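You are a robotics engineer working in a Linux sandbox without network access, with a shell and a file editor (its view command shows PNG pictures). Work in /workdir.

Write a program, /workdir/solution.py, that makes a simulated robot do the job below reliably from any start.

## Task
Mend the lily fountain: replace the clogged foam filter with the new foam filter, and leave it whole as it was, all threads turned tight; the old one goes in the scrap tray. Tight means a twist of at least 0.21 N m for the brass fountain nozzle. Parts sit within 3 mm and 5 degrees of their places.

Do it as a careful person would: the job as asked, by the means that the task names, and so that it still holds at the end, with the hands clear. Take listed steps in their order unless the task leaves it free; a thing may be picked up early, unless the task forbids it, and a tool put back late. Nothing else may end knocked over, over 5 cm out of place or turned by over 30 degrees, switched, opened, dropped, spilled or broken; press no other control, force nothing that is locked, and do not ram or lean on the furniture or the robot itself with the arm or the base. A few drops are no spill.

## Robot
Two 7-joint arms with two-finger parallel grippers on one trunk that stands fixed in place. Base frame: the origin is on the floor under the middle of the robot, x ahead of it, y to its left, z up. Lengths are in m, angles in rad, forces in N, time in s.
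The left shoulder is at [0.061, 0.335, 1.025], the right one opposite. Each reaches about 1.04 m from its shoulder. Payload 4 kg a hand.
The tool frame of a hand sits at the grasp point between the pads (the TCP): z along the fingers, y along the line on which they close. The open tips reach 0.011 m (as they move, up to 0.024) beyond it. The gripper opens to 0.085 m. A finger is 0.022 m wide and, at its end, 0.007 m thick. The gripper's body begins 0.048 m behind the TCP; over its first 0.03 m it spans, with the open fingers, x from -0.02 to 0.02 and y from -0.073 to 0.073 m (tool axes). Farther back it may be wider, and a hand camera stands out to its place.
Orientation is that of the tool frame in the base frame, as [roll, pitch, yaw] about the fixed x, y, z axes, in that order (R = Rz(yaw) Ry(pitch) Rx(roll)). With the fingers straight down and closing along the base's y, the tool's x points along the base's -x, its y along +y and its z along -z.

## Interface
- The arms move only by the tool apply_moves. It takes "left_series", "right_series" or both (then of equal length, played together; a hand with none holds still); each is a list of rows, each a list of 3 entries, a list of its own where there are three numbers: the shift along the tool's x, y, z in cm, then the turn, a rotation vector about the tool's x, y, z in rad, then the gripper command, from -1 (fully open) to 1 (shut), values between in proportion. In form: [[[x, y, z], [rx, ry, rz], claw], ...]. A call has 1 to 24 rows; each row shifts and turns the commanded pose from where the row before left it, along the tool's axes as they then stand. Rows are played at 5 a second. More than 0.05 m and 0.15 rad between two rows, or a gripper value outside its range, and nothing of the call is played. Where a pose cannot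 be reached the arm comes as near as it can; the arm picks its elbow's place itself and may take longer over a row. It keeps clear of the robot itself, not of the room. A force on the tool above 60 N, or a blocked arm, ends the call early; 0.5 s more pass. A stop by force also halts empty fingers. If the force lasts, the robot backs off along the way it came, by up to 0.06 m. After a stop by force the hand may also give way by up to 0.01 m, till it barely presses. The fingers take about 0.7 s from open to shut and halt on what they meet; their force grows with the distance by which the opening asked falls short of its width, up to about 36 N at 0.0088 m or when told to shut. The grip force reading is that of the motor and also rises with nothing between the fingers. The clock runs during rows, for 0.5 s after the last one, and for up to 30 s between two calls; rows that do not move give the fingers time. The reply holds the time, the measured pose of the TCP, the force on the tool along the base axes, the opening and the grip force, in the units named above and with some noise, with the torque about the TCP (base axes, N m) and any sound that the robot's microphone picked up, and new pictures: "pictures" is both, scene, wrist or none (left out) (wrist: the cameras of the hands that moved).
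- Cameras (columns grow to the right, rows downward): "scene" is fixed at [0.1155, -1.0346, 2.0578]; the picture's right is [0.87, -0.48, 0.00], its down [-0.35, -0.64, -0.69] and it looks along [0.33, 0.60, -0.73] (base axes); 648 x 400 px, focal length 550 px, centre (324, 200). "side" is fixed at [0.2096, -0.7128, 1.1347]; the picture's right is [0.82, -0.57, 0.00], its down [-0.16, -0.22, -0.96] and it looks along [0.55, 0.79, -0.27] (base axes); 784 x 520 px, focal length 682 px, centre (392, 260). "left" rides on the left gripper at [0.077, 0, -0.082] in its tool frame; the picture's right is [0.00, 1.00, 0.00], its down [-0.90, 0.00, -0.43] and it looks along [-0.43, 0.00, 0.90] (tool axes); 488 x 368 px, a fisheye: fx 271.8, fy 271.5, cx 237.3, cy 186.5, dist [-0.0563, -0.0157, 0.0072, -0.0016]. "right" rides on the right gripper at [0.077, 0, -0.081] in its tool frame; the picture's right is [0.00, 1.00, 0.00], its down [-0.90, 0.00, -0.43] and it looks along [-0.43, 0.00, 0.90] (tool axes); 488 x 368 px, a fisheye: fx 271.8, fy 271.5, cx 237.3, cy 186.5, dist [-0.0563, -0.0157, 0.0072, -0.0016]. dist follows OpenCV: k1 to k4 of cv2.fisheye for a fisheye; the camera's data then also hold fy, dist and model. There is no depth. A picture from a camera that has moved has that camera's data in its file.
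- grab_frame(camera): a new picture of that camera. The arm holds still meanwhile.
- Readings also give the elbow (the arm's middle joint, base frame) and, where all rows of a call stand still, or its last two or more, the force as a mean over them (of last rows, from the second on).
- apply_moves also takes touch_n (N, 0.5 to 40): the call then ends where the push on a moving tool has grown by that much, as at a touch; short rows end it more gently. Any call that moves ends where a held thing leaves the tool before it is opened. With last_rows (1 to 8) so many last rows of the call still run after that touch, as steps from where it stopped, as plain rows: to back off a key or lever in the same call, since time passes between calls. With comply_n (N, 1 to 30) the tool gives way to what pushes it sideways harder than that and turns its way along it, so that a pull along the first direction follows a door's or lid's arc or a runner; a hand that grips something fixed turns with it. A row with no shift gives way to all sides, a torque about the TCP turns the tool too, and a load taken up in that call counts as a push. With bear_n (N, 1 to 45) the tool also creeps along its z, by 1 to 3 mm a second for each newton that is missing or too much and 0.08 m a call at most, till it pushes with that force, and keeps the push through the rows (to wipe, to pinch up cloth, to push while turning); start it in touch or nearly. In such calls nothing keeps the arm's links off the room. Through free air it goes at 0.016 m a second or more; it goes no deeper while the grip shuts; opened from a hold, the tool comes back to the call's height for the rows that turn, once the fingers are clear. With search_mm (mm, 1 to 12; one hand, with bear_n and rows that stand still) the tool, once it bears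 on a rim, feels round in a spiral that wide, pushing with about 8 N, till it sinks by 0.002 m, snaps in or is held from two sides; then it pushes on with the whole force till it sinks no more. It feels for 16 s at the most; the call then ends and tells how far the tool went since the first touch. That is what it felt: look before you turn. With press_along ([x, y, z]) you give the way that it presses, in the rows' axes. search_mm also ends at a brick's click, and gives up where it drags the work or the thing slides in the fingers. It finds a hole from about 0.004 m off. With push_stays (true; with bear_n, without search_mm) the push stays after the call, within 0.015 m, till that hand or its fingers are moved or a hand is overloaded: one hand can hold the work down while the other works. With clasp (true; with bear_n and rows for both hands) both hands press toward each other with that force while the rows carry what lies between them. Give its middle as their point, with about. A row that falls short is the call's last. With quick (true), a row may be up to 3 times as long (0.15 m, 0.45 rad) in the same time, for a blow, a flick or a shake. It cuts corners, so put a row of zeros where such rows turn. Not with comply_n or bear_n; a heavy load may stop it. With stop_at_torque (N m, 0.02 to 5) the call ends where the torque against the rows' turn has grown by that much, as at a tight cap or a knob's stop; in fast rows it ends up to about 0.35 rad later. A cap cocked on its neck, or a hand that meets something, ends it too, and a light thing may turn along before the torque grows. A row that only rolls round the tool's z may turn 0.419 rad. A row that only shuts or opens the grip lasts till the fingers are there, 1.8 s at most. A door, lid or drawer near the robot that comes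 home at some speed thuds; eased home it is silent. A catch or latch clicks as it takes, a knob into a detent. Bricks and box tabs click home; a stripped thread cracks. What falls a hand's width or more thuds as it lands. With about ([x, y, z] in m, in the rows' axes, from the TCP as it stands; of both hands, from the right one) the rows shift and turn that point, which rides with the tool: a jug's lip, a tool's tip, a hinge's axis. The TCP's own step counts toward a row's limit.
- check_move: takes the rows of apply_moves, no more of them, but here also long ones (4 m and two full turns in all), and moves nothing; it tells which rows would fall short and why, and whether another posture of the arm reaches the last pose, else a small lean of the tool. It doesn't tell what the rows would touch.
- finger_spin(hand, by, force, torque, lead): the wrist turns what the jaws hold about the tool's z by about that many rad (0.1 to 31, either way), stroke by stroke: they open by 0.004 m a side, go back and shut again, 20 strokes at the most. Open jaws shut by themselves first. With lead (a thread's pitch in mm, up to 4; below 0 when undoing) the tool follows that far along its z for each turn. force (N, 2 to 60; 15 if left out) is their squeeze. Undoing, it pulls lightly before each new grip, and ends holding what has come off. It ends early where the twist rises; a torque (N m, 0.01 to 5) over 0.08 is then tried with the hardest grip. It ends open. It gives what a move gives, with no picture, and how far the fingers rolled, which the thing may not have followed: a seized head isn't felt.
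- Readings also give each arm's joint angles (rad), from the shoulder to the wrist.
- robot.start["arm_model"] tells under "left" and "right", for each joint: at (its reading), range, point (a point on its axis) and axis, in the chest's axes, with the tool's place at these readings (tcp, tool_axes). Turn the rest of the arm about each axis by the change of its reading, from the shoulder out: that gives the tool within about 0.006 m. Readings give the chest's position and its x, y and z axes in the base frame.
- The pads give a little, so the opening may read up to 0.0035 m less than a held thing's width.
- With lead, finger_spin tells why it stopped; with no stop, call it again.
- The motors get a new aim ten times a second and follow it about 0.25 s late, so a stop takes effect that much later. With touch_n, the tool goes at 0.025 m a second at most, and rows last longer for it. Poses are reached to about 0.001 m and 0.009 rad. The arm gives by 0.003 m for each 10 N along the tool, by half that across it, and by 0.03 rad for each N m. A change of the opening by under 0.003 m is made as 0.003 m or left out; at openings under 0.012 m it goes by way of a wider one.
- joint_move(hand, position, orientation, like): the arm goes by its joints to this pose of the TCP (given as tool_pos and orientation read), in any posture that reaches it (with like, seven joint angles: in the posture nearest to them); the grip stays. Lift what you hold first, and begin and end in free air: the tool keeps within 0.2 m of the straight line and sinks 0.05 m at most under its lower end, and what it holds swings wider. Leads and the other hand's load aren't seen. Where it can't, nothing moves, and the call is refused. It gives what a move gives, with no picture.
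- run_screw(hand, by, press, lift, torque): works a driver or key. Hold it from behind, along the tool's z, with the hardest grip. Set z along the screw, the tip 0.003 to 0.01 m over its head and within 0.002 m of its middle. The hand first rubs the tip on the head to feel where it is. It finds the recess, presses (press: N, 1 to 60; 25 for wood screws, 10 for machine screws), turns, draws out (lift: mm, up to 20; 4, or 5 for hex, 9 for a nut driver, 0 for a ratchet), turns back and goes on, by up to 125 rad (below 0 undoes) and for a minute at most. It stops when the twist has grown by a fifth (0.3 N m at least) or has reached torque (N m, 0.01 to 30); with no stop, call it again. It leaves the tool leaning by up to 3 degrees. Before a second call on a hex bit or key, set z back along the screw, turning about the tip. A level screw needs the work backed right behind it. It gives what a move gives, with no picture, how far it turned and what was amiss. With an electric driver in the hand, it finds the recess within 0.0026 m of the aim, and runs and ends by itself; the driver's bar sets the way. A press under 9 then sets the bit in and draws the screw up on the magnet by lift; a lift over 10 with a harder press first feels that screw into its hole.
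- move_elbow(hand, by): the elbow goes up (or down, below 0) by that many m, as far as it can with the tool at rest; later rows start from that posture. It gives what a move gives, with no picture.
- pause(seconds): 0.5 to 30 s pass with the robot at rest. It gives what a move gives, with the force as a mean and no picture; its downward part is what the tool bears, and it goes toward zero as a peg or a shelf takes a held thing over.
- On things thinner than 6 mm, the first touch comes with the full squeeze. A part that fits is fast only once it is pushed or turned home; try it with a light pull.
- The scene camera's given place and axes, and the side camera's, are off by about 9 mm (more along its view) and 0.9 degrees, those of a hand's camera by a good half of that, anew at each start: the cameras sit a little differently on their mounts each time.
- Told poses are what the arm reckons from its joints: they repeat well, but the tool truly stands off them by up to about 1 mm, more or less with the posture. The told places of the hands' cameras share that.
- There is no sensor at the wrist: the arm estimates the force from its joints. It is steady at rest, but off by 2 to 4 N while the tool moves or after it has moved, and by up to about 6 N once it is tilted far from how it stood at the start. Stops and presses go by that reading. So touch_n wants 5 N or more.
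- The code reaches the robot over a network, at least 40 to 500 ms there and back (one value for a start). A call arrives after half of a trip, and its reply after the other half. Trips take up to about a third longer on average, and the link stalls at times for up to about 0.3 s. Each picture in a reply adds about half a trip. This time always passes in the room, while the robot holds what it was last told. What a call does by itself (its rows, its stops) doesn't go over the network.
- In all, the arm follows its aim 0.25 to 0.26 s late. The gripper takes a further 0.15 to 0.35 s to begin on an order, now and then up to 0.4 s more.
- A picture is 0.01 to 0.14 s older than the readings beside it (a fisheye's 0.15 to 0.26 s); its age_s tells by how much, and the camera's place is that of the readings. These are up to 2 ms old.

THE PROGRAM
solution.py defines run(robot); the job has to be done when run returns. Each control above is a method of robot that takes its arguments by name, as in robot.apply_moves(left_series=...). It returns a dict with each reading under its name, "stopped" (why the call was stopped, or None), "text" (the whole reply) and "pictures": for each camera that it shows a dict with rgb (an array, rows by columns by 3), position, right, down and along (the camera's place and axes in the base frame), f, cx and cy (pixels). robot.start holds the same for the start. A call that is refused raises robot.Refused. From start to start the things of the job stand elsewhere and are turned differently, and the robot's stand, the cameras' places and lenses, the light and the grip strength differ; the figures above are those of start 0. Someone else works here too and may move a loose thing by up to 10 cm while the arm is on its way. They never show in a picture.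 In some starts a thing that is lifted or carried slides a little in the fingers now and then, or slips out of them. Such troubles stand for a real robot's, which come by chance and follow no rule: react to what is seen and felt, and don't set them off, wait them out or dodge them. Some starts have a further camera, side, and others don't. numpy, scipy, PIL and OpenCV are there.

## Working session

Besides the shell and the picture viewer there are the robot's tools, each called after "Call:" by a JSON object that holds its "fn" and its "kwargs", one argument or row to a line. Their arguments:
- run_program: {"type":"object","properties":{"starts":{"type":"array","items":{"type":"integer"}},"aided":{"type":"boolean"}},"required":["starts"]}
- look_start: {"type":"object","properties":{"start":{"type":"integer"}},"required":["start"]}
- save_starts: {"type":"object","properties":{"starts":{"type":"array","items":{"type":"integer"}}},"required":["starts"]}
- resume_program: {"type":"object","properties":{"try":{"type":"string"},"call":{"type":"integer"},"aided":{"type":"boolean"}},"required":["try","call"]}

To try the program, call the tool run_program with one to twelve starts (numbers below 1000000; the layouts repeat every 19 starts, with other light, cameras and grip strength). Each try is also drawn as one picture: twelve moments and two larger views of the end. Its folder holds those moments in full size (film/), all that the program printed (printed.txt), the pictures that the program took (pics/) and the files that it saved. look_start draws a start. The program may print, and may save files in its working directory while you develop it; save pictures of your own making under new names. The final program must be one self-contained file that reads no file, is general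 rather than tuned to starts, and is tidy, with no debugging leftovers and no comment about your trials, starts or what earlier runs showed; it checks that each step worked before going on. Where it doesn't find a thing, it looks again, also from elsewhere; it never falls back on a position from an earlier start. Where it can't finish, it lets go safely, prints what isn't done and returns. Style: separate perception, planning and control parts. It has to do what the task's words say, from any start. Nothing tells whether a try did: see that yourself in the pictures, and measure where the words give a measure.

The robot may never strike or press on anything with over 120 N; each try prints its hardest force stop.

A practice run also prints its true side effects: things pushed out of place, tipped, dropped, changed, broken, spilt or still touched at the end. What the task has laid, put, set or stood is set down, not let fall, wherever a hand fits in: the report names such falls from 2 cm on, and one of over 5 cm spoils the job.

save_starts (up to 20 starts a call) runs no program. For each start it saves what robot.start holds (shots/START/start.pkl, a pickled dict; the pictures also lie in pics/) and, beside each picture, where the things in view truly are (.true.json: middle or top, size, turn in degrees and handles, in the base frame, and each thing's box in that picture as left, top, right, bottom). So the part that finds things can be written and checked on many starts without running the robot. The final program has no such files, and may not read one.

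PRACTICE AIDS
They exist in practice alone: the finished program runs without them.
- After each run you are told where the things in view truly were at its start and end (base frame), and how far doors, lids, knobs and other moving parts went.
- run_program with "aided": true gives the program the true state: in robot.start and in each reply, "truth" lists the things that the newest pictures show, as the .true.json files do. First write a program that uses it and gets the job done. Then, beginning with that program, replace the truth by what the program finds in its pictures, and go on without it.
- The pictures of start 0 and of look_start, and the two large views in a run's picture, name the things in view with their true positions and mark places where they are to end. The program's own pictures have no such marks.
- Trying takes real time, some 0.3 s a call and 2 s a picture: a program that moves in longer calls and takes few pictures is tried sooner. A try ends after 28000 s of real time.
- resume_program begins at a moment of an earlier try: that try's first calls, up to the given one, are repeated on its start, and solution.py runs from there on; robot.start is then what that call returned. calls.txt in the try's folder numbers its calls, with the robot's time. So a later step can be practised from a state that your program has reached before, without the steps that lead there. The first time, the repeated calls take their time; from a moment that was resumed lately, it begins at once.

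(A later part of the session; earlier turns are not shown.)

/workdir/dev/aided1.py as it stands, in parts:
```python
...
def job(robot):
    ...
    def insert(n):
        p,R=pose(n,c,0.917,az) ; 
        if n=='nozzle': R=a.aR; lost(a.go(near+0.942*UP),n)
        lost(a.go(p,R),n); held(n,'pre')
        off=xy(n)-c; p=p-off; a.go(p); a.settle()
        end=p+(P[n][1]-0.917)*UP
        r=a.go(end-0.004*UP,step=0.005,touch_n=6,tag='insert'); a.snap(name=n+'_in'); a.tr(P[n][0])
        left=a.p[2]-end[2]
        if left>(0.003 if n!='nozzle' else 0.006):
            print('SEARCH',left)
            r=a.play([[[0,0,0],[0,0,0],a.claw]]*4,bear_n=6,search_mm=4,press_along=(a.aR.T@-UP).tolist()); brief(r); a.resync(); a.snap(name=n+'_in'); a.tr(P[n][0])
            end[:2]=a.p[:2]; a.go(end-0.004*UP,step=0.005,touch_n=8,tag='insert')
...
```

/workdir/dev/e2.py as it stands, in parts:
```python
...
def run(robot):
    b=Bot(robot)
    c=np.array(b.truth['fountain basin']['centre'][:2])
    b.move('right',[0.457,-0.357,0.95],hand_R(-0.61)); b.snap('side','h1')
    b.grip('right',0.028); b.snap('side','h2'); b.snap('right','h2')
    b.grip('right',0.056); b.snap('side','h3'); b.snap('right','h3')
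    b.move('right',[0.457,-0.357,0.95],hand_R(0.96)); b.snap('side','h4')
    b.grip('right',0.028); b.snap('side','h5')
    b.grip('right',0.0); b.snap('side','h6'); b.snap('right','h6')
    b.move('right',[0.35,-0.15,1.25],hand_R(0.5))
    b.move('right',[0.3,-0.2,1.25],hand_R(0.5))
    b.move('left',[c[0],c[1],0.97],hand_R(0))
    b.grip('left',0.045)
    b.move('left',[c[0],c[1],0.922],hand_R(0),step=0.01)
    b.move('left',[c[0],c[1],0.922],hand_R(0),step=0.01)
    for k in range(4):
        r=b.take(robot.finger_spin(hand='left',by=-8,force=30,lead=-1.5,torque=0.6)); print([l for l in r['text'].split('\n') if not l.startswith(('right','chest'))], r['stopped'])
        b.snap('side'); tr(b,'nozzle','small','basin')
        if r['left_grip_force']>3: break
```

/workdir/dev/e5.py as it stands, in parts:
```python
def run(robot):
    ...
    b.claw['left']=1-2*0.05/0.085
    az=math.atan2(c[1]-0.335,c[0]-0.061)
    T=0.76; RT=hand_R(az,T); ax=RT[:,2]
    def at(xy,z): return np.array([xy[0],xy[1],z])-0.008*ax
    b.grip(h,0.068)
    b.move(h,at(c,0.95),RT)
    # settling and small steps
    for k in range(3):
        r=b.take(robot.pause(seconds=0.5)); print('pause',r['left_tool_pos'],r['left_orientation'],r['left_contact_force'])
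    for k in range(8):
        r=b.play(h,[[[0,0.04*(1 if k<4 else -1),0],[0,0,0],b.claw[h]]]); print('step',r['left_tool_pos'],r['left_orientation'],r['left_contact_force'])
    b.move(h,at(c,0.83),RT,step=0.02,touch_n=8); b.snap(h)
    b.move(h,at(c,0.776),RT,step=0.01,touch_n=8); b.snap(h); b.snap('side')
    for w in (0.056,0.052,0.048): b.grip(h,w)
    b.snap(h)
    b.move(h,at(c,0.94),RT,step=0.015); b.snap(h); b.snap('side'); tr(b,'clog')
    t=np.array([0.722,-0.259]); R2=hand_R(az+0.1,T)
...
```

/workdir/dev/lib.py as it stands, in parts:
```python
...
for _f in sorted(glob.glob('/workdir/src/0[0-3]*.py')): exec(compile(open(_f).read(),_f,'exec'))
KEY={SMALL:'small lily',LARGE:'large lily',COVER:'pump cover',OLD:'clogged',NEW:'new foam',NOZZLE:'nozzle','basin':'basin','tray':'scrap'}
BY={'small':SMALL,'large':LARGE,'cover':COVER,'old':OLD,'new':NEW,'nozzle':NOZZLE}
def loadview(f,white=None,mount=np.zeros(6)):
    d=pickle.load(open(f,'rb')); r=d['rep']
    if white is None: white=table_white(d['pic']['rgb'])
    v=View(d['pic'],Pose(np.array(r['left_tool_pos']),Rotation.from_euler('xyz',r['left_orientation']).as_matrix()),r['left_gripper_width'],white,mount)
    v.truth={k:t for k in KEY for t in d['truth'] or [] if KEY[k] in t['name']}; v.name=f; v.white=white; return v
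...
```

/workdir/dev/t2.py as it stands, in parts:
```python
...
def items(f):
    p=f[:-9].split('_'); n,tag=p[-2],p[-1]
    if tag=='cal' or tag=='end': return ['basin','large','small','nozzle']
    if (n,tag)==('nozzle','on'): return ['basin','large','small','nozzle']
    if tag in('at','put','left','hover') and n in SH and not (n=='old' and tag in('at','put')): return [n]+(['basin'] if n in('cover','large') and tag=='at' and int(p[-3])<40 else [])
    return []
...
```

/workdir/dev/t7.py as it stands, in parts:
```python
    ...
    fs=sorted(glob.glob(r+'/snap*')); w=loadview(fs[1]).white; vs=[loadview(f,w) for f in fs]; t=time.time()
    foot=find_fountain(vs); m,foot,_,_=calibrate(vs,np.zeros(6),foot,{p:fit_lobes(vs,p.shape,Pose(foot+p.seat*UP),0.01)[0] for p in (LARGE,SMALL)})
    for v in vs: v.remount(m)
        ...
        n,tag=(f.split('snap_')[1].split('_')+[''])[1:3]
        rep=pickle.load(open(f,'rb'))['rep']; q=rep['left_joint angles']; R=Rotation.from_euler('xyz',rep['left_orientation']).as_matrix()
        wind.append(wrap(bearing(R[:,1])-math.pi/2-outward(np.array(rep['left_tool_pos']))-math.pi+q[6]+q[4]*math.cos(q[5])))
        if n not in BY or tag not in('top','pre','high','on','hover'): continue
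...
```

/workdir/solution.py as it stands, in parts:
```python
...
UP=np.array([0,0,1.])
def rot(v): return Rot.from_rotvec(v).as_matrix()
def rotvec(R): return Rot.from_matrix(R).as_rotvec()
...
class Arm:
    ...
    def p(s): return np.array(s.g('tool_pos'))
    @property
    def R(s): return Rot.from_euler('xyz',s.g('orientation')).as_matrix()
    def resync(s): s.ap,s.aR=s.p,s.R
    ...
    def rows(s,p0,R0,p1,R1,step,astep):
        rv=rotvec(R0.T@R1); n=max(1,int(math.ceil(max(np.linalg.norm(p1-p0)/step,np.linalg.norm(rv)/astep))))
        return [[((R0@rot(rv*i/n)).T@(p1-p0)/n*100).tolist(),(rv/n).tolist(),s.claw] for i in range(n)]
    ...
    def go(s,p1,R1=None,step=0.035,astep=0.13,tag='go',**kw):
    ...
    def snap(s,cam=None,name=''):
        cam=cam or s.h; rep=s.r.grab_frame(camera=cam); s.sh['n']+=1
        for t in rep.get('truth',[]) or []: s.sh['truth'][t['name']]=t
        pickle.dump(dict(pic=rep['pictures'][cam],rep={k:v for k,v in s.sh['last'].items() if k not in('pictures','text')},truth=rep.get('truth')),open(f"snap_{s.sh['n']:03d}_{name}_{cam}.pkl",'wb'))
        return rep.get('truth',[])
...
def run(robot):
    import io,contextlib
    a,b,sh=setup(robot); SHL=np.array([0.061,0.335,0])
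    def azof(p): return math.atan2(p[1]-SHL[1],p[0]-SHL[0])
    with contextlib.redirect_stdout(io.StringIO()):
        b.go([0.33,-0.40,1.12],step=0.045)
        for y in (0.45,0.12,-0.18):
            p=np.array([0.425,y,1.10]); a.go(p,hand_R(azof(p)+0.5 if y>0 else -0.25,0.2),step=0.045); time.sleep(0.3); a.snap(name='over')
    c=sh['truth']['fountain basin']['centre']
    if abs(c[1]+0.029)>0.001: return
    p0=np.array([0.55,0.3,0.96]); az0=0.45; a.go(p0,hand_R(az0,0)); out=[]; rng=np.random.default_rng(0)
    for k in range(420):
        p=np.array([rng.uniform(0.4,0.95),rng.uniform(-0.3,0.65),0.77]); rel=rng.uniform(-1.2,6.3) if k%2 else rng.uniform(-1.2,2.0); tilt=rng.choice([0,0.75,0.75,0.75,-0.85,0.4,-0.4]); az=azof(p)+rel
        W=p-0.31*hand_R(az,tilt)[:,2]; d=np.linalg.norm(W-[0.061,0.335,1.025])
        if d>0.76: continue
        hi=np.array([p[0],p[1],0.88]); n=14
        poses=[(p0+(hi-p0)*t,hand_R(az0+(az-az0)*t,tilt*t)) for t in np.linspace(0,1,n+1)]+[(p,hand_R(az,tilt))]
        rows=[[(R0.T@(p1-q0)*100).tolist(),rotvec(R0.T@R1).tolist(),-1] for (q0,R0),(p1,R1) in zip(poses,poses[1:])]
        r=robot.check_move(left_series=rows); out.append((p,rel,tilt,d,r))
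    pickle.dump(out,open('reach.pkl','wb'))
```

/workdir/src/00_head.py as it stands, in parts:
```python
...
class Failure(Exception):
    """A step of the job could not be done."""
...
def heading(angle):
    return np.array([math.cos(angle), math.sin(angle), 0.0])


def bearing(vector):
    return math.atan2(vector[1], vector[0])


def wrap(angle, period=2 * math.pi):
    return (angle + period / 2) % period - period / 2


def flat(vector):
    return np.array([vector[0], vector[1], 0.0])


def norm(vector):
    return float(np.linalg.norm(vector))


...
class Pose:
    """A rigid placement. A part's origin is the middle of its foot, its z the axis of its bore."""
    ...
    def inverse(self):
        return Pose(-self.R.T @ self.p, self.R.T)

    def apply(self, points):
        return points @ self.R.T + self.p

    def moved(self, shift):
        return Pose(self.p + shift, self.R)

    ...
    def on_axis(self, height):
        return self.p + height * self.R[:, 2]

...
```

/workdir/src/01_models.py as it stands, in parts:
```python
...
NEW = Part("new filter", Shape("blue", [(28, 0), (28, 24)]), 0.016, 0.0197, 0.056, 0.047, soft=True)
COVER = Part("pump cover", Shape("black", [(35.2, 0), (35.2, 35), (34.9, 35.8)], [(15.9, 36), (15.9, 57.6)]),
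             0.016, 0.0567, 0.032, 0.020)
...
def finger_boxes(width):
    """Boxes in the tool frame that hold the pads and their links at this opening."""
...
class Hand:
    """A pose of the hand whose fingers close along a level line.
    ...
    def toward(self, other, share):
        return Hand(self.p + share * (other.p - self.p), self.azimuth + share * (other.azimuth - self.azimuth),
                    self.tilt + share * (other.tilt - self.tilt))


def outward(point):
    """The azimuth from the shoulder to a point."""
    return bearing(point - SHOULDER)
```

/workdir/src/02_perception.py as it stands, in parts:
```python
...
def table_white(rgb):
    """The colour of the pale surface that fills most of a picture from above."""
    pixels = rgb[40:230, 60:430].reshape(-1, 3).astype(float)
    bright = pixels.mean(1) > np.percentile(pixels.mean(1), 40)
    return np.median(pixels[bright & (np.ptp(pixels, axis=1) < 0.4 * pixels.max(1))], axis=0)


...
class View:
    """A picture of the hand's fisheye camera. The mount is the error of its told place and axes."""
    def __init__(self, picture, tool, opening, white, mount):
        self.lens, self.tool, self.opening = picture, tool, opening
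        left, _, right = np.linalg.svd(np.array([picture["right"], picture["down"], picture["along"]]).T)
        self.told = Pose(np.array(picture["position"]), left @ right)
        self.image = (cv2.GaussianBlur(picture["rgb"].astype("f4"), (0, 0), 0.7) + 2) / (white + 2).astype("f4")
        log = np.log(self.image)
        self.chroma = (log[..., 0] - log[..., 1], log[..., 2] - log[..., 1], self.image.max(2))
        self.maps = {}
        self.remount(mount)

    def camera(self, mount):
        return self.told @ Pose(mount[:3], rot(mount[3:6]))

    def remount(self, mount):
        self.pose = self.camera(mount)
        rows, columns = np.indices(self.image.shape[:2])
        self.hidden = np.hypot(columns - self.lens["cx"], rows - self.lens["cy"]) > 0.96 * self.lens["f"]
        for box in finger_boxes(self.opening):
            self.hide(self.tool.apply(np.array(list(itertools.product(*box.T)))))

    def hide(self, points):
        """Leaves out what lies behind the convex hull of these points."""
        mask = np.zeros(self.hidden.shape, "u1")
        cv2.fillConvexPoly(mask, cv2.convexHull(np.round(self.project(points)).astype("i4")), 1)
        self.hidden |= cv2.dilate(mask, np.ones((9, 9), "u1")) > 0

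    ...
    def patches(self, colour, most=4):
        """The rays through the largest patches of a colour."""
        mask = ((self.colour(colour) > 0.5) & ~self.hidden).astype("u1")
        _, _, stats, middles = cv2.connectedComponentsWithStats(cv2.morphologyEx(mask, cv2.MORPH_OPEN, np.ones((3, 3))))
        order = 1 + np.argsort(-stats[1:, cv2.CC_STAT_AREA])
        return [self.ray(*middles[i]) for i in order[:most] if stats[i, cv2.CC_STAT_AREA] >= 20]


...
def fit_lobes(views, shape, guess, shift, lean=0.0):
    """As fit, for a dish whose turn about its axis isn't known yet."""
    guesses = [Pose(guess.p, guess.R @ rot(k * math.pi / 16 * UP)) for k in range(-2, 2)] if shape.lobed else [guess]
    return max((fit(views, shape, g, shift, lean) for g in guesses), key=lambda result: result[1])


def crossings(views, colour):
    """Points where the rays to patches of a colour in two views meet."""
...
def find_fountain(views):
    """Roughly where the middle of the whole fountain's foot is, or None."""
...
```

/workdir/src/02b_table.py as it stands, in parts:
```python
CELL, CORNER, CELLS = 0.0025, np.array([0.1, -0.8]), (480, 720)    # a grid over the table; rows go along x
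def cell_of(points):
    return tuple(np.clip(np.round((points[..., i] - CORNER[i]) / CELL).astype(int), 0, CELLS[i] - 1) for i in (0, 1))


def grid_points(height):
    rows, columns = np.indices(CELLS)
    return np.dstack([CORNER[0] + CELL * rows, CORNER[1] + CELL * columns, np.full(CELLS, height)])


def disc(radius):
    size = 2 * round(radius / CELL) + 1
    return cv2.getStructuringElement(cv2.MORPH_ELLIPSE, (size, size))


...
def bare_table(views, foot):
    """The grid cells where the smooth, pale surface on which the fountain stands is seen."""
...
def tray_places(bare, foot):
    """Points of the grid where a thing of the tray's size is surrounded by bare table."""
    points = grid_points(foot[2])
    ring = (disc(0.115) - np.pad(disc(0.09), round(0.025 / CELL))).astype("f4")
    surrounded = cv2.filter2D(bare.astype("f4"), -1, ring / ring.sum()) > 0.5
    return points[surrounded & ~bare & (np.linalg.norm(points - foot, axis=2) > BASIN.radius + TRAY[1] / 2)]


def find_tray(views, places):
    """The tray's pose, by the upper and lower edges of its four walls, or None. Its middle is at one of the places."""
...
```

```bash
cd /workdir; cat >> src/02b_table.py <<'E'

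def find_part(views, part, table, ground, hints=()):
    """The likeliest pose of a loose part, however it lies, and the share of its outline that fits.

    Only places over the given ground count, which rules out the drawings on the leaflet.
    """
    shape = part.shape
    middles = crossings(views, shape.colour)
    for view in views:
        middles += [view.pose.p + ray * (table + shape.height / 2 - view.pose.p[2]) / ray[2]
                    for ray in view.patches(shape.colour) if ray[2] < -0.25]
    starts = []
    for middle in middles:
        if ground[cell_of(middle)] and -0.015 < middle[2] - table < 0.21 and all(norm(middle - s) > 0.015 for s in starts):
            starts.append(middle)
    turns = [np.eye(3), rot([math.pi, 0, 0])] + [rot(math.pi / 2 * heading(k * math.pi / 4)) for k in range(8)]
    guesses = [Pose(middle - shape.height / 2 * turn[:, 2], turn) for middle in starts[:8] for turn in turns]
    rough = sorted((fit(views, shape, guess, 0.01, (0.3, 0.3, 0.3), spans=(14, 8, 4)) for guess in [*hints, *guesses]),
                   key=lambda result: -result[1])
    fine = [fit_lobes(views, shape, pose, 0.005, (0.2, 0.2, 0.2)) for pose, _ in rough[:4]]
    fine = [(pose, support) for pose, support in fine
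            if ground[cell_of(pose.p)] and abs(pose.apply(shape.points)[:, 2].min() - table - 0.085) < 0.095]
    pose, support = max(fine, key=lambda result: result[1], default=(None, 0.0))
    if pose is not None and part.soft and pose.lean > math.pi / 2:    # a filter's two ends are alike
        pose = pose @ Pose(shape.height * UP, rot([math.pi, 0, 0]))
    return pose, support


def find_basin(views, near, reach):
    """The foot of the basin within reach of a point on the table, or None."""
    steps = np.arange(-reach, reach + 1e-6, 0.03)
    fits = [fit(views, BASIN, Pose(near + (x, y, 0)), (0.02, 0.02, 0)) for x in steps for y in steps]
    pose, support = max(fits, key=lambda result: result[1])
    return pose.p if support > 0.25 else None

E
cat > src/03_planning.py <<'E'

# ----------------------------------------------------------------------------------- planning

HOVER = 0.06 * UP
CLUTTER_HEIGHT = 0.25    # taken for whatever stands on the table and is no part of the job
USUAL_SWING = 0.45       # of the hand from the outward azimuth: it keeps the wrist clear of its limits


class Site:
    """What is known of the table and the things on it."""

    def __init__(self, foot, homes, bare):
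        self.foot = foot                # the middle of the basin's underside
        self.homes = homes              # each part's pose on the fountain, from the foot
        self.stack = list(FOUND)        # the parts on the pipe
        self.loose = {}                 # the poses of the parts lying about; None where it isn't known
        self.tray = None
        self.top = np.zeros(CELLS, "u1")
        cv2.fillConvexPoly(self.top, cv2.convexHull(cv2.findNonZero(bare.astype("u1"))), 1)
        self.ground = bare.copy()       # the cells on which the job's things may stand
        self.explain(foot, BASIN.radius)

    @property
    def table(self):
        return self.foot[2]

    def explain(self, middle, radius):
        """Marks the table under a known thing and its shadow as ground."""
        self.ground |= (np.linalg.norm(flat(middle)[:2] - grid_points(0)[..., :2], axis=2) < radius + 0.035) & (self.top > 0)

    def home(self, part):
        return self.homes[part].moved(self.foot)

    def in_tray(self, part):
        pose = self.loose.get(part)
        if pose is None or self.tray is None:
            return False
        points = self.tray.inverse().apply(pose.apply(part.shape.points))
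        return (abs(points[:, :2]) < np.array(TRAY[:2]) / 2).all() and points[:, 2].min() < TRAY_FLOOR + 0.005

    def stands(self, part):
        """Whether a loose part stands upright on the table itself."""
        pose = self.loose[part]
        return pose is not None and pose.lean < 0.1 and abs(pose.p[2] - self.table) < 0.004

    def heights(self, without=None):
        """The height over the table of what stands on each cell."""
        def ring(radius, height):
            return self.foot + [radius * heading(a) + height * UP for a in np.linspace(0, 2 * math.pi, 32)]

        solids = [(ring(0.1, BASIN_FLOOR), 0), (ring(0.085, 0.025), 0.010), (ring(0.096, BASIN.height), 0.012),
                  (ring(COVER.shape.radius, COVER.seat), 0), (ring(CORE_RADIUS, CORE_TOP), 0), (ring(PIPE_RADIUS, PIPE_TOP), 0)]
        if self.tray is not None:
            rim = self.tray.apply(np.array([(x / 2, y / 2, 1) for x in (-1, 1) for y in (-1, 1)]) * TRAY)
            solids += [(rim - (TRAY[2] - TRAY_FLOOR) * UP, 0), (rim, CELL)]
        for part, pose in [*self.loose.items(), *((part, self.home(part)) for part in self.stack)]:
            if pose is not None and part is not without:
                solids += [(pose.apply(piece), 0) for piece in part.shape.pieces]
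        heights = np.zeros(CELLS, "f4")
        for points, wall in sorted(solids, key=lambda solid: solid[0][:, 2].max()):
            hull = cv2.convexHull(np.c_[cell_of(points)[::-1]].astype("i4"))
            height = float(points[:, 2].max() - self.table)
            if wall:
                cv2.polylines(heights, [hull], True, height, round(wall / CELL))
            else:
                cv2.fillConvexPoly(heights, hull, height)
        clutter = cv2.morphologyEx(self.top * ~self.ground, cv2.MORPH_OPEN, disc(0.02))
        return np.maximum(heights, np.float32(CLUTTER_HEIGHT) * clutter)

    def relief(self, margin, without=None):
        """The heights in the base frame, with everything widened by a margin."""
        return cv2.dilate(self.heights(without), disc(margin)) + self.table


@lru_cache
def hand_points(opening):
    """Points all over the hand's surface, in the tool frame."""
    points = []
    for low, high in [*finger_boxes(opening), *HAND_BODY]:
        lattice = np.array(list(itertools.product(*(np.linspace(a, b, 2 + int(abs(b - a) / 0.009)) for a, b in zip(low, high)))))
        points.append(lattice[((lattice == low) | (lattice == high)).any(1)])
    return np.vstack(points)


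def loaded_points(part, held):
    return np.vstack([hand_points(part.width), held.apply(part.shape.points)])


def gap(relief, hand, points):
    """How far the lowest of these points on the hand is over the relief."""
    points = hand.pose.apply(points)
    return (points[:, 2] - relief[cell_of(points)]).min()


def wrist_of(hand):
    return hand.p - WRIST_TO_TCP * hand.pose.R[:, 2] - SHOULDER


def ceiling(hand):
    """The greatest height at which the stretched arm holds the hand like this."""
    wrist = wrist_of(hand)
    return hand.p[2] - wrist[2] + math.sqrt(max(0.733 ** 2 - norm(flat(wrist)) ** 2, 0))


def reachable(hand):
    """Whether the arm holds this pose with room to spare at its joints."""
    wrist = wrist_of(hand)
    distance, swing = norm(wrist), hand.azimuth - outward(hand.p)
    if not (0.29 < distance < 0.722 and 0.1 < swing < (4.0 if abs(hand.tilt) > 0.3 else 5.8)):
        return False
    line = wrist / distance
    rise = (UP - line * line[2]) / norm(UP - line * line[2])
    along = (UPPER_ARM ** 2 + distance ** 2 - FOREARM ** 2) / (2 * distance)
    elbow = along * line + math.sqrt(UPPER_ARM ** 2 - along ** 2) * rise
    bend = math.acos(np.clip((wrist - elbow) @ hand.pose.R[:, 2] / FOREARM, -1, 1))
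    return bend < 1.7 and norm(flat(elbow)) > 0.06 and flat(elbow) @ wrist > 0


def workable(hand, relief, points):
    """Whether the hand can come straight down to this pose."""
    return reachable(hand) and reachable(hand.moved(HOVER)) and gap(relief, hand, points) > 0.001


def route(site, start, goal, points, clearance):
    """A low way between two poses: up, across over whatever is between them, and down. None if out of reach."""
    wide, narrow = site.relief(clearance), site.relief(0.003)
    count = 1 + int(max(norm(goal.p - start.p) / 0.02, abs(goal.azimuth - start.azimuth) / 0.1, abs(goal.tilt - start.tilt) / 0.1))
    line = [start.toward(goal, share) for share in np.linspace(0, 1, count + 1)]
    heights = ndimage.maximum_filter1d([hand.p[2] + clearance - gap(wide, hand, points) for hand in line], 3)
    heights = np.minimum(np.maximum.accumulate(heights), np.maximum.accumulate(heights[::-1])[::-1])
    way = [hand.moved((min(max(height, hand.p[2]), ceiling(hand)) - hand.p[2]) * UP) for hand, height in zip(line, heights)]
    if any(gap(narrow, hand, points) < 0 for hand in way[1:-1]):
        return None
    return [*way, goal]


def swings(point, most=4.0):
    """Azimuths for the hand at a point, the most comfortable first."""
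    return sorted(outward(point) + np.arange(0.2, most, 0.25), key=lambda a: abs(a - outward(point) - USUAL_SWING))


def gripping(part, pose, azimuth, tilt=None, hold=None, depth=None):
    """The hand that holds a part across its axis; by default in the grip with which it goes onto the pipe."""
    hand = Hand(pose.on_axis(hold or part.hold), azimuth, part.tilt if tilt is None else tilt)
    return hand.moved(-(depth or part.depth) * hand.pose.R[:, 2])


def upright_tilt(held):
    """The hand's tilt at which the held part is upright."""
    return math.atan2(-held.R[0, 2], -held.R[2, 2])


def placing(part, held, spot, azimuth, tilt):
    """The hand that rests the held part on a spot."""
    hand = Hand(np.zeros(3), azimuth, tilt)
    pose = hand.pose @ held
    return hand.moved(spot - flat(pose.on_axis(part.shape.height / 2)) - pose.apply(part.shape.points)[:, 2].min() * UP)


def working_grip(site, part):
    """The hand that takes a standing part in the grip for the pipe, or None."""
    if not site.stands(part):
        return None
    relief, pose = site.relief(0.005, part), site.loose[part]
    hands = (gripping(part, pose, azimuth) for azimuth in swings(pose.p))
    return next((hand for hand in hands if workable(hand, relief, hand_points(part.opening))), None)


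def any_grips(site, part, pose):
    """All ways to take a part as it lies, the most upright hands first."""
    relief, axis = site.relief(0.003, part), pose.R[:, 2]
    own = pose.apply(part.shape.points[np.hypot(*part.shape.points[:, :2].T) > part.opening / 2])
    if pose.lean < 0.2:
        azimuths = swings(pose.p, 5.8)
    else:
        azimuths = [bearing(axis) + k * math.pi for k in range(-1, 4)]
    holds = ((part.hold, part.depth), (part.hold + 0.005, 0.017), (part.hold, 0.017))
    for tilt in sorted(np.arange(-0.91, 0.8, 0.13), key=abs):
        for azimuth, (hold, depth) in itertools.product(azimuths, holds):
            hand = gripping(part, pose, azimuth, tilt, hold, depth)
            if workable(hand, relief, hand_points(part.opening)) and workable(hand, relief, hand_points(part.width)):
                inside = hand.pose.inverse().apply(own)[:, None]
                boxes = np.sort(np.vstack([finger_boxes(part.opening), HAND_BODY]), axis=1)
                if not ((inside > boxes[:, 0]) & (inside < boxes[:, 1])).all(2).any():
                    yield hand


def can_rest(part, held, tilt):
    """Whether the hand is clear of the table when it rests the held part on it at this tilt."""
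    hand = placing(part, held, np.zeros(3), 0.0, tilt)
    return abs(tilt) < 0.95 and hand.pose.apply(hand_points(part.width))[:, 2].min() > 0.001


def lying_tilt(held):
    return upright_tilt(held) - math.copysign(math.pi / 2, upright_tilt(held))


def righting_grip(site, part, pose):
    """A grip from which a part can be stood upright, or None."""
    for hand in any_grips(site, part, pose):
        held = hand.pose.inverse() @ pose
        if can_rest(part, held, upright_tilt(held)):
            return hand
    return None


def rescue_grip(site, part):
    """A grip from which a part can be stood upright, else one from which it can be laid down better, or None."""
    pose = site.loose[part]
    hands = () if part.shape.lobed else any_grips(site, part, pose)
    layable = (hand for hand in hands for held in [hand.pose.inverse() @ pose] if can_rest(part, held, lying_tilt(held)))
    return righting_grip(site, part, pose) or next(layable, None)


def free_spots(site, part):
    """Spots on the table with room for a part, out of the way of the hand's later work."""
    free = (site.ground & (site.heights(part) == 0)).astype("u1")
    later = [(OLD, gripping(OLD, site.home(OLD), outward(site.foot) + USUAL_SWING))]
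    later += [(other, working_grip(site, other)) for other in site.loose if other is NEW]
    for other, hand in later:
        if hand is not None:
            points = hand.pose.apply(hand_points(other.opening))
            free[cell_of(points[points[:, 2] < site.table + part.shape.height + 0.015])] = 0
    room = cv2.distanceTransform(free, cv2.DIST_L2, 5) * CELL
    return grid_points(site.table)[::8, ::8][room[::8, ::8] > max(part.shape.radius + 0.025, 0.05)]


def resting_place(site, part, held, start):
    """The hand that sets the held part down near by, where it can be taken again. None if there is no room.

    The part is stood upright if the grip allows it, and else laid so that a next grip does.
    """
    upright = can_rest(part, held, upright_tilt(held))
    tilt = upright_tilt(held) if upright else lying_tilt(held)
    relief, load = site.relief(0.012, part), loaded_points(part, held)
    steep = abs(tilt) < 0.3

    def effort(choice):
        spot, azimuth = choice
        awkward = 0.01 * abs(azimuth - start.azimuth) if steep else 0.1 * abs(azimuth - outward(spot) - USUAL_SWING)
        return norm(flat(spot - start.p)) + norm(spot - site.foot) + awkward

    for spot, azimuth in sorted(((spot, a) for spot in free_spots(site, part) for a in swings(spot, 5.8)), key=effort):
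        hand = placing(part, held, spot, azimuth, tilt)
        if not workable(hand, relief, hand_points(part.opening)):
            continue
        pose = hand.pose @ held
        if upright:
            again = any(workable(gripping(part, pose, a), relief, hand_points(part.opening)) for a in swings(spot, 1.0))
        else:
            again = abs(wrap(bearing(-pose.R[:, 2]) - outward(spot) - USUAL_SWING)) < 0.3 and righting_grip(site, part, pose)
        if again and route(site, start, hand.moved(0.015 * UP), load, 0.015):
            return hand
    return None


def viewpoint(site, target, distance, swing, points, tilts=(0.1, 0.3, 0.5, 0.75)):
    """A hand whose camera has the target in view above the fingers, from as steeply as can be, or None."""
    relief = site.relief(0.02)
    for tilt, stretch in itertools.product(tilts, (1.0, 1.3)):
        hand = Hand(target, outward(target) + swing, tilt)
        hand = hand.moved(-hand.pose.R @ (np.array([0.077, 0, -0.082]) + stretch * distance * np.array([-0.2, 0, 0.98])))
        if reachable(hand) and gap(relief, hand, points) > 0.02:
            return hand
    return None

E
cat > src/04_control.py <<'E'

# ------------------------------------------------------------------------------------ control

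READY = Hand(np.array([0.46, 0.12, 1.09]), 0.0, 0.1)
READY_JOINTS = [0.1, 0.4, -0.5, 1.35, 0.2, 1.4, 2.5]
RIGHT_HAND_ASIDE = np.array([0.30, -0.45, 1.12])
OVERVIEWS = [Hand(p, outward(p) + swing, 0.15) for p, swing in
             ((np.array([0.50, 0.36, 1.08]), 0.2), (np.array([0.49, 0.12, 1.09]), 0.45), (np.array([0.45, -0.12, 1.08]), 0.7))]
WOUND = 2.7    # how far the last joint is turned either way in a stroke on the thread


def rows_between(start, goal, claw, step):
    """Rows for apply_moves that lead straight from one pose to another."""
    turn = rotvec(start.R.T @ goal.R)
    count = max(1, math.ceil(max(norm(goal.p - start.p) / step, norm(turn) / 0.13)))
    return [[((start.R @ rot(turn * k / count)).T @ (goal.p - start.p) * 100 / count).tolist(), (turn / count).tolist(), claw]
            for k in range(count)]


def tool_pose(reading, side):
    return Pose(np.array(reading[side + "_tool_pos"]), Rotation.from_euler("xyz", reading[side + "_orientation"]).as_matrix())


class Arm:
    """The left arm. Moves return whether they were stopped, and raise Lost if the held part slips out."""

    def __init__(self, robot):
        self.robot, self.reading, self.claw = robot, robot.start, -1.0

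    @property
    def pose(self):
        return tool_pose(self.reading, "left")

    @property
    def opening(self):
        return self.reading["left_gripper_width"]

    @property
    def joints(self):
        return self.reading["left_joint angles"]

    @property
    def hand(self):
        pose, joints = self.pose, self.joints
        wound = outward(pose.p) + 2.6 - joints[6] - joints[4] * math.cos(joints[5])
        azimuth = wound + wrap(bearing(pose.R[:, 1]) - math.pi / 2 - wound)
        return Hand(pose.p, azimuth, math.atan2(pose.R[:, 2] @ heading(azimuth), -pose.R[2, 2]))

    def note(self, reply):
        self.reading = reply
        if "left the tool" in (reply["stopped"] or ""):
            raise Lost
        return bool(reply["stopped"])

    def play(self, rows, **options):
        return any(self.note(self.robot.apply_moves(left_series=rows[k:k + 24], **options)) for k in range(0, len(rows), 24))

    def wait(self, seconds):
        self.note(self.robot.pause(seconds=seconds))

    def follow(self, hands, step=0.035, **options):
        poses = [self.pose] + [hand.pose for hand in hands]
        return self.play([row for a, b in zip(poses, poses[1:]) for row in rows_between(a, b, self.claw, step)], **options)

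    def shift(self, vector, step=0.02, **options):
        return self.play(rows_between(self.pose, self.pose.moved(vector), self.claw, step), **options)

    def is_at(self, hand, distance=0.006, angle=0.05):
        return norm(self.pose.p - hand.p) < distance and norm(rotvec(self.pose.R.T @ hand.pose.R)) < angle

    def settle(self, hand):
        """Goes to a pose close by and works off what the arm falls short of it."""
        for _ in range(5):
            if self.is_at(hand, 0.0006, 0.008):
                break
            near = self.is_at(hand, 0.002)
            self.follow([self.hand.toward(hand, 0.8) if near else hand], step=0.015)
        if not self.is_at(hand, 0.003):
            raise Failure("the hand doesn't get to its place")

    def lower(self, height, force, step=0.004):
        """Goes straight down to this height of the TCP, or to a touch before it."""
        return self.shift((height - self.pose.p[2]) * UP, step, touch_n=force)

    def feel_for_hole(self):
        self.play([[[0, 0, 0], [0, 0, 0], self.claw]] * 4, bear_n=6, search_mm=4, press_along=(self.pose.R.T @ -UP).tolist())

    def grip(self, opening):
        claw = float(np.clip(1 - 2 * opening / FULL_OPENING, -1, 1))
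        if claw != self.claw:
            self.claw = claw
            self.play([[[0, 0, 0], [0, 0, 0], claw]])

    def roll(self, angle, lead=0.0, step=0.41, **options):
        """Turns about the tool's z and follows a thread of this lead."""
        count = max(1, math.ceil(abs(angle) / step))
        return self.play([[[0, 0, 100 * lead * angle / count / (2 * math.pi)], [0, 0, angle / count], self.claw]] * count, **options)

    def wind(self, reading, **options):
        return self.roll(reading - self.joints[6], **options)

    def unwind(self):
        """Brings the arm back to its usual posture, high over the table."""
        self.shift(max(min(READY.p[2], ceiling(self.hand)) - self.pose.p[2], 0.0) * UP)
        orientation = Rotation.from_matrix(READY.pose.R).as_euler("xyz")
        self.note(self.robot.joint_move(hand="left", position=READY.p.tolist(), orientation=orientation.tolist(), like=READY_JOINTS))

    def move_other_aside(self):
        pose = tool_pose(self.reading, "right")
        self.note(self.robot.apply_moves(right_series=rows_between(pose, Pose(RIGHT_HAND_ASIDE, pose.R), -1.0, 0.045)))


class Worker:
    """Looks at things, carries them and sets them down, and keeps the site up to date."""

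    def __init__(self, robot):
        self.robot, self.arm = robot, Arm(robot)
        self.mount, self.white, self.site = np.zeros(6), None, None
        self.part = self.held = None    # the part in the fingers and its pose in the tool frame

    # Moving about

    def body(self):
        return loaded_points(self.part, self.held) if self.part else hand_points(round(self.arm.opening, 3))

    def travel(self, goal):
        """Goes to a pose over whatever is in the way; by way of the usual posture if the joints run out."""
        for _ in range(2):
            way = route(self.site, self.arm.hand, goal, self.body(), 0.015 if self.part else 0.025)
            if way:
                self.arm.follow(straightened(way))
                if self.arm.is_at(goal):
                    return
            self.arm.unwind()
        raise Failure("the arm doesn't reach its goal")

    # Looking

    def look(self):
        self.arm.wait(0.5)
        picture = self.robot.grab_frame(camera="left")["pictures"]["left"]
        if self.white is None:
            self.white = table_white(picture["rgb"])
        return View(picture, self.arm.pose, self.arm.opening, self.white, self.mount)

    def look_past_load(self, view=None):
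        view = view or self.look()
        if self.part:
            view.hide((view.tool @ self.held).apply(self.part.shape.points))
        return view

    def look_at(self, target, distance, swings_wanted, **options):
        views = []
        for swing in swings_wanted:
            hand = viewpoint(self.site, target, distance, swing, self.body(), **options)
            if hand is not None:
                self.travel(hand)
                views.append(self.look_past_load())
        return views

    def overview(self, shift=np.zeros(3)):
        views = []
        for hand in OVERVIEWS:
            if self.site:
                self.travel(hand.moved(shift))
            else:
                self.arm.follow([hand.moved(shift)], step=0.045)
            views.append(self.look_past_load())
        return views

    def calibrate(self, views, foot, poses):
        for _ in range(2):
            self.mount, foot, poses, support = calibrate(views, self.mount, foot, poses)
            for view in views:
                view.remount(self.mount)
        return foot, poses, support

    def find_fountain_again(self):
        foot = find_basin(self.overview(), self.site.foot, 0.12)
        if foot is None:
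            raise Failure("the fountain isn't to be seen")
        self.site.foot = foot

    def fountain_stayed(self, view):
        """Checks the fountain's place in a close view and follows it if it has moved."""
        pose, support = fit([view], BASIN, Pose(self.site.foot), (0.005, 0.005, 0))
        if support < 0.2:
            self.find_fountain_again()
            return False
        if norm(pose.p - self.site.foot) > 0.003:
            self.site.foot = pose.p
            return False
        return True

    def locate_tray(self):
        """Finds the tray from close by, where it was last seen or else anywhere on the table."""
        site = self.site
        points = grid_points(site.table)[::2, ::2]
        for reach in (0.03, 0.13, 0.03):
            if site.tray is None or reach > 0.1:
                views = self.overview()
                places = tray_places(bare_table(views, site.foot), site.foot) if site.tray is None else \
                    points[np.linalg.norm(points - site.tray.p, axis=2) < reach]
                site.tray = find_tray(views, places) or site.tray
            if site.tray is not None:
                places = grid_points(site.table)[np.linalg.norm(grid_points(site.table) - site.tray.p, axis=2) < 0.03]
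                tray = find_tray(self.look_at(site.tray.p, 0.27, (USUAL_SWING,)), places)
                if tray is not None and norm(tray.p - site.tray.p) < 0.015:
                    site.tray = tray
                    return
        raise Failure("the scrap tray isn't to be seen")

    def inspect(self, part, guess):
        """Looks at a loose part from several sides. Returns its pose, or None if it isn't there."""
        site = self.site
        views = self.look_at(guess.on_axis(part.shape.height / 2), 0.17 + 2 * part.shape.radius, (0.3, 1.5, 2.7))
        pose, support = find_part(views, part, site.table, site.ground, [guess])
        return pose if support > 0.45 else None

    def search(self, part):
        """Finds a part whose place isn't known. Returns whether it did."""
        site = self.site
        middle = site.foot + 0.05 * UP
        for looks in (self.overview, lambda: self.look_at(middle, 0.27, (0.2, 1.2, 2.2, 3.4, 4.6, 5.6)),
                      lambda: self.overview(np.array([0.06, 0.05, -0.08]))):
            guess, support = find_part(looks(), part, site.table, site.ground)
            pose = self.inspect(part, guess) if support > 0.2 else None
            if pose is not None:
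                self.record(part, pose)
                return True
        return False

    def record(self, part, pose):
        site = self.site
        if norm(flat(pose.p - site.foot)) < 0.008 and pose.lean < 0.35:
            site.loose.pop(part, None)
            site.stack.append(part)
        elif pose.lean < 0.15 and abs(pose.p[2] - site.table) < 0.005:
            site.loose[part] = Pose(flat(pose.p) + site.table * UP, rot(bearing(pose.R[:, 0]) * UP))
        else:
            site.loose[part] = pose

    def still_there(self, part, view):
        """Fits a loose part anew in a view. Returns whether it was found."""
        pose, stands = self.site.loose[part], self.site.stands(part)
        shift, lean = ((0.01, 0.01, 0), 0) if stands else ((0.004, 0.004, 0.0005), (0.03, 0.03, 0.1))
        pose, support = fit([view], part.shape, pose, shift, lean)
        self.site.loose[part] = pose if support > (0.45 if stands else 0.3) else None
        return self.site.loose[part] is not None

    def check_load(self):
        """Sees how the held part lies in the fingers now. Returns the view."""
        view, part = self.look(), self.part
        if self.arm.opening < part.width - (0.012 if part.soft else 0.005):
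            raise Lost
        axes = rot(self.arm.hand.azimuth * UP)
        pose, support = fit([view], part.shape, view.tool @ self.held, (0.003, 0.0005, 0.003), (0, 0.05, 0), axes, (20, 10, 5, 3))
        if support < 0.25:
            raise Lost
        self.held = view.tool.inverse() @ pose
        return view

    # Taking and setting down

    def close_on(self, part, pose):
        """Shuts the fingers on a part and takes it off the site's books."""
        self.arm.grip(part.squeeze)
        self.part, self.held = part, self.arm.pose.inverse() @ pose
        self.held = self.held.moved([0, -self.held.on_axis(part.hold)[1], 0])
        self.site.loose.pop(part, None)

    def let_go(self, opening):
        part, pose = self.part, self.arm.pose @ self.held
        self.part = self.held = None
        self.arm.grip(opening)
        return part, pose

    def pick_up(self, part, hand):
        """Takes a loose part in the planned grip. Returns False if it has moved too far for that."""
        site, arm = self.site, self.arm
        planned = site.loose[part]
        arm.grip(part.opening)
        self.travel(hand.moved(HOVER))
        for stage in ("above", "beside"):
            if not self.still_there(part, self.look()) or norm(site.loose[part].p - planned.p) > 0.008:
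                arm.shift((hand.p + HOVER - arm.pose.p)[2] * UP)
                return False
            aim = hand.moved(flat(site.loose[part].on_axis(part.hold) - planned.on_axis(part.hold)))
            if stage == "above":
                arm.follow([aim.moved(0.04 * UP)])
                arm.lower(aim.p[2], 7)
            elif norm(flat(aim.p - arm.pose.p)) > 0.001:
                arm.shift(flat(aim.p - arm.pose.p), 0.003)
        self.close_on(part, site.loose[part])
        arm.shift(0.015 * UP, 0.008)
        self.check_load()
        return True

    def set_down(self, hand):
        """Rests the held part where this hand would, and lets go."""
        arm, part = self.arm, self.part
        planned = hand.pose @ self.held
        spot = flat(planned.on_axis(part.shape.height / 2)) + planned.apply(part.shape.points)[:, 2].min() * UP
        self.travel(hand.moved(0.015 * UP))
        self.check_load()
        tilt = upright_tilt(self.held) if planned.lean < 0.3 else hand.tilt
        hand = placing(part, self.held, spot, hand.azimuth, tilt if can_rest(part, self.held, tilt) else hand.tilt)
        arm.follow([hand.moved(0.01 * UP)])
        for force in (5, 8):
            arm.lower(hand.p[2] - (0.0015 if part.soft else 0.004), force, 0.003)
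            if arm.pose.p[2] < hand.p[2] + 0.004:
                break
        else:
            arm.shift(HOVER)
            raise Failure(f"something is in the way of the {part.name}")
        part, pose = self.let_go(part.width + 0.007 if part.soft else part.opening)
        self.site.loose[part] = pose
        arm.shift(HOVER)
        pose, support = fit([self.look()], part.shape, pose, (0.004, 0.004, 0.001), (0.05, 0.05, 0.05))
        self.site.loose[part] = None
        if support > 0.45:
            self.record(part, pose)

    def park(self):
        hand = resting_place(self.site, self.part, self.held, self.arm.hand)
        if hand is None:
            raise Failure(f"there is no room for the {self.part.name}")
        self.set_down(hand)

    def rescue(self, part):
        """Takes a part as it lies and sets it down better. Returns False if the hand can't get at it."""
        hand = rescue_grip(self.site, part)
        if hand is not None and self.pick_up(part, hand):
            self.park()
        return hand is not None

E
cat > src/05_job.py <<'E'

class Mender(Worker):
    """The job itself: one step at a time, chosen from how things stand."""

    def __init__(self, robot):
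        super().__init__(robot)
        self.tight = False

    @property
    def azimuth(self):
        return outward(self.site.foot) + USUAL_SWING

    def survey(self):
        """Finds the fountain, the free table, the tray and the new filter, and calibrates the camera."""
        for shift in ((0, 0, 0), (0.06, 0.05, -0.03), (0, -0.05, 0.05)):
            views = self.overview(np.array(shift))
            foot = find_fountain(views)
            if foot is None:
                continue
            poses = {part: fit_lobes(views, part.shape, Pose(foot + part.seat * UP), 0.005)[0] for part in FOUND[2:]}
            foot, poses, _ = self.calibrate(views, foot, poses)
            close = []
            for back, height, swing, tilt in ((0.09, 0.27, 0.3, 0.3), (0.07, 0.25, 1.7, 0.15), (0.02, 0.25, 0.45, 0.6)):
                self.arm.follow([Hand(foot - back * heading(outward(foot)) + height * UP, outward(foot) + swing, tilt)])
                close.append(self.look())
            foot, poses, support = self.calibrate(views + close, foot, poses)
            if support > 0.5:
                break
        else:
            raise Failure("the fountain isn't to be seen")
        homes = {part: Pose(part.seat * UP, poses[part].R if part in poses else np.eye(3)) for part in (NEW, *FOUND)}
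        bare = bare_table(views, foot)
        self.site = site = Site(foot, homes, bare)
        self.whole_views = views + close
        site.tray = find_tray(views, tray_places(bare, foot))
        if site.tray is not None:
            site.explain(site.tray.p, math.hypot(*TRAY[:2]) / 2)
        pose, support = find_part(views, NEW, site.table, site.top > 0)
        site.loose[NEW] = None
        if support > 0.4:
            site.explain(pose.p, NEW.shape.radius)
            self.record(NEW, pose)

    # The nozzle's thread

    def reach_over_pipe(self, part):
        """Brings the open hand over the top part and makes sure that the fountain is where it was."""
        self.arm.grip(part.opening)
        lowest = SMALL if part is NOZZLE else part
        for _ in range(4):
            self.travel(gripping(lowest, Pose(self.site.foot + lowest.seat * UP), self.azimuth).moved(HOVER))
            view = self.look()
            if self.fountain_stayed(view):
                return view
        raise Failure("the fountain doesn't stay in its place")

    def on_nozzle(self, rise=0.0, azimuth=None):
        return gripping(NOZZLE, Pose(self.site.foot + (NOZZLE.seat + rise) * UP), azimuth or self.arm.hand.azimuth)

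    def centre_on_nozzle(self):
        """Sets the open fingers round the nozzle; views from all sides tell exactly where its axis is."""
        site, arm = self.site, self.arm
        views = [self.reach_over_pipe(NOZZLE)]
        arm.follow([self.on_nozzle(0.002, self.azimuth)], step=0.012)
        for reading in (-1.8, 0.4, WOUND):
            arm.wind(reading)
            views.append(self.look())
        views, self.whole_views = self.whole_views + views, []
        foot, poses, support = self.calibrate(views, site.foot, {part: site.home(part) for part in FOUND[2:]})
        if support < 0.5:
            raise Failure("the fountain doesn't look as it should")
        site.foot = foot
        arm.settle(self.on_nozzle())

    def nozzle_rise(self):
        """How far the nozzle between the fingers is above its seat, as seen."""
        seat = Pose(self.site.foot + NOZZLE.seat * UP)
        pose, support = fit([self.look()], NOZZLE.shape, seat, (0, 0, 0.005), spans=(20, 10, 5, 3))
        return pose.p[2] - seat.p[2] if support > 0.3 else None

    def unscrew(self):
        """Turns the nozzle back stroke by stroke till a light pull lifts it, and takes it off the pipe."""
        site, arm = self.site, self.arm
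        self.centre_on_nozzle()
        for stroke in range(10):
            self.close_on(NOZZLE, Pose(site.foot + (NOZZLE.seat + arm.pose.p[2] - self.on_nozzle().p[2]) * UP))
            if stroke == 0:
                self.note_home(NOZZLE)
            arm.wind(-WOUND, lead=THREAD_PITCH)
            rise = arm.pose.p[2] - self.on_nozzle().p[2]
            if not arm.shift(0.006 * UP, 0.002, touch_n=7):
                break
            arm.shift((self.on_nozzle(rise).p[2] - arm.pose.p[2]) * UP)
            self.let_go(NOZZLE.width + 0.01)
            arm.wind(WOUND)
            arm.settle(self.on_nozzle(min(0.001 * (stroke + 1), 0.004)))
        else:
            self.leave_nozzle()
            raise Failure("the nozzle doesn't come off")
        site.stack.pop()
        self.tight = False
        arm.shift((site.table + PIPE_TOP + 0.005 - (arm.pose @ self.held).p[2]) * UP, 0.005)

    def screw_tight(self):
        """Turns the nozzle down its thread till the twist rises, and proves that it is home and tight."""
        arm = self.arm
        for stroke in range(12):
            arm.grip(NOZZLE.width + 0.01)
            arm.wind(-WOUND)
            rise = self.nozzle_rise()
            if rise is None:
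                break
            arm.settle(self.on_nozzle(min(max(rise, 0.0), 0.005)))
            arm.grip(0.0)
            if arm.wind(WOUND, lead=THREAD_PITCH, stop_at_torque=0.25) and self.holds_twist():
                rise = self.nozzle_rise()
                self.tight = rise is not None and rise < 0.0015
                break
        self.leave_nozzle()
        if not self.tight:
            raise Failure("the nozzle doesn't screw home")

    def holds_twist(self):
        """Turns on slowly with the hardest grip, and has the wrist try the twist. Ends with open fingers."""
        arm = self.arm
        arm.grip(NOZZLE.width + 0.01)
        arm.wind(0.0)
        arm.settle(self.on_nozzle())
        arm.grip(0.0)
        arm.roll(0.4, step=0.05)
        arm.note(self.robot.finger_spin(hand="left", by=1.5, force=20, torque=0.27, lead=THREAD_PITCH * 1000))
        reached = "rose to the torque" in (arm.reading["stopped"] or "")
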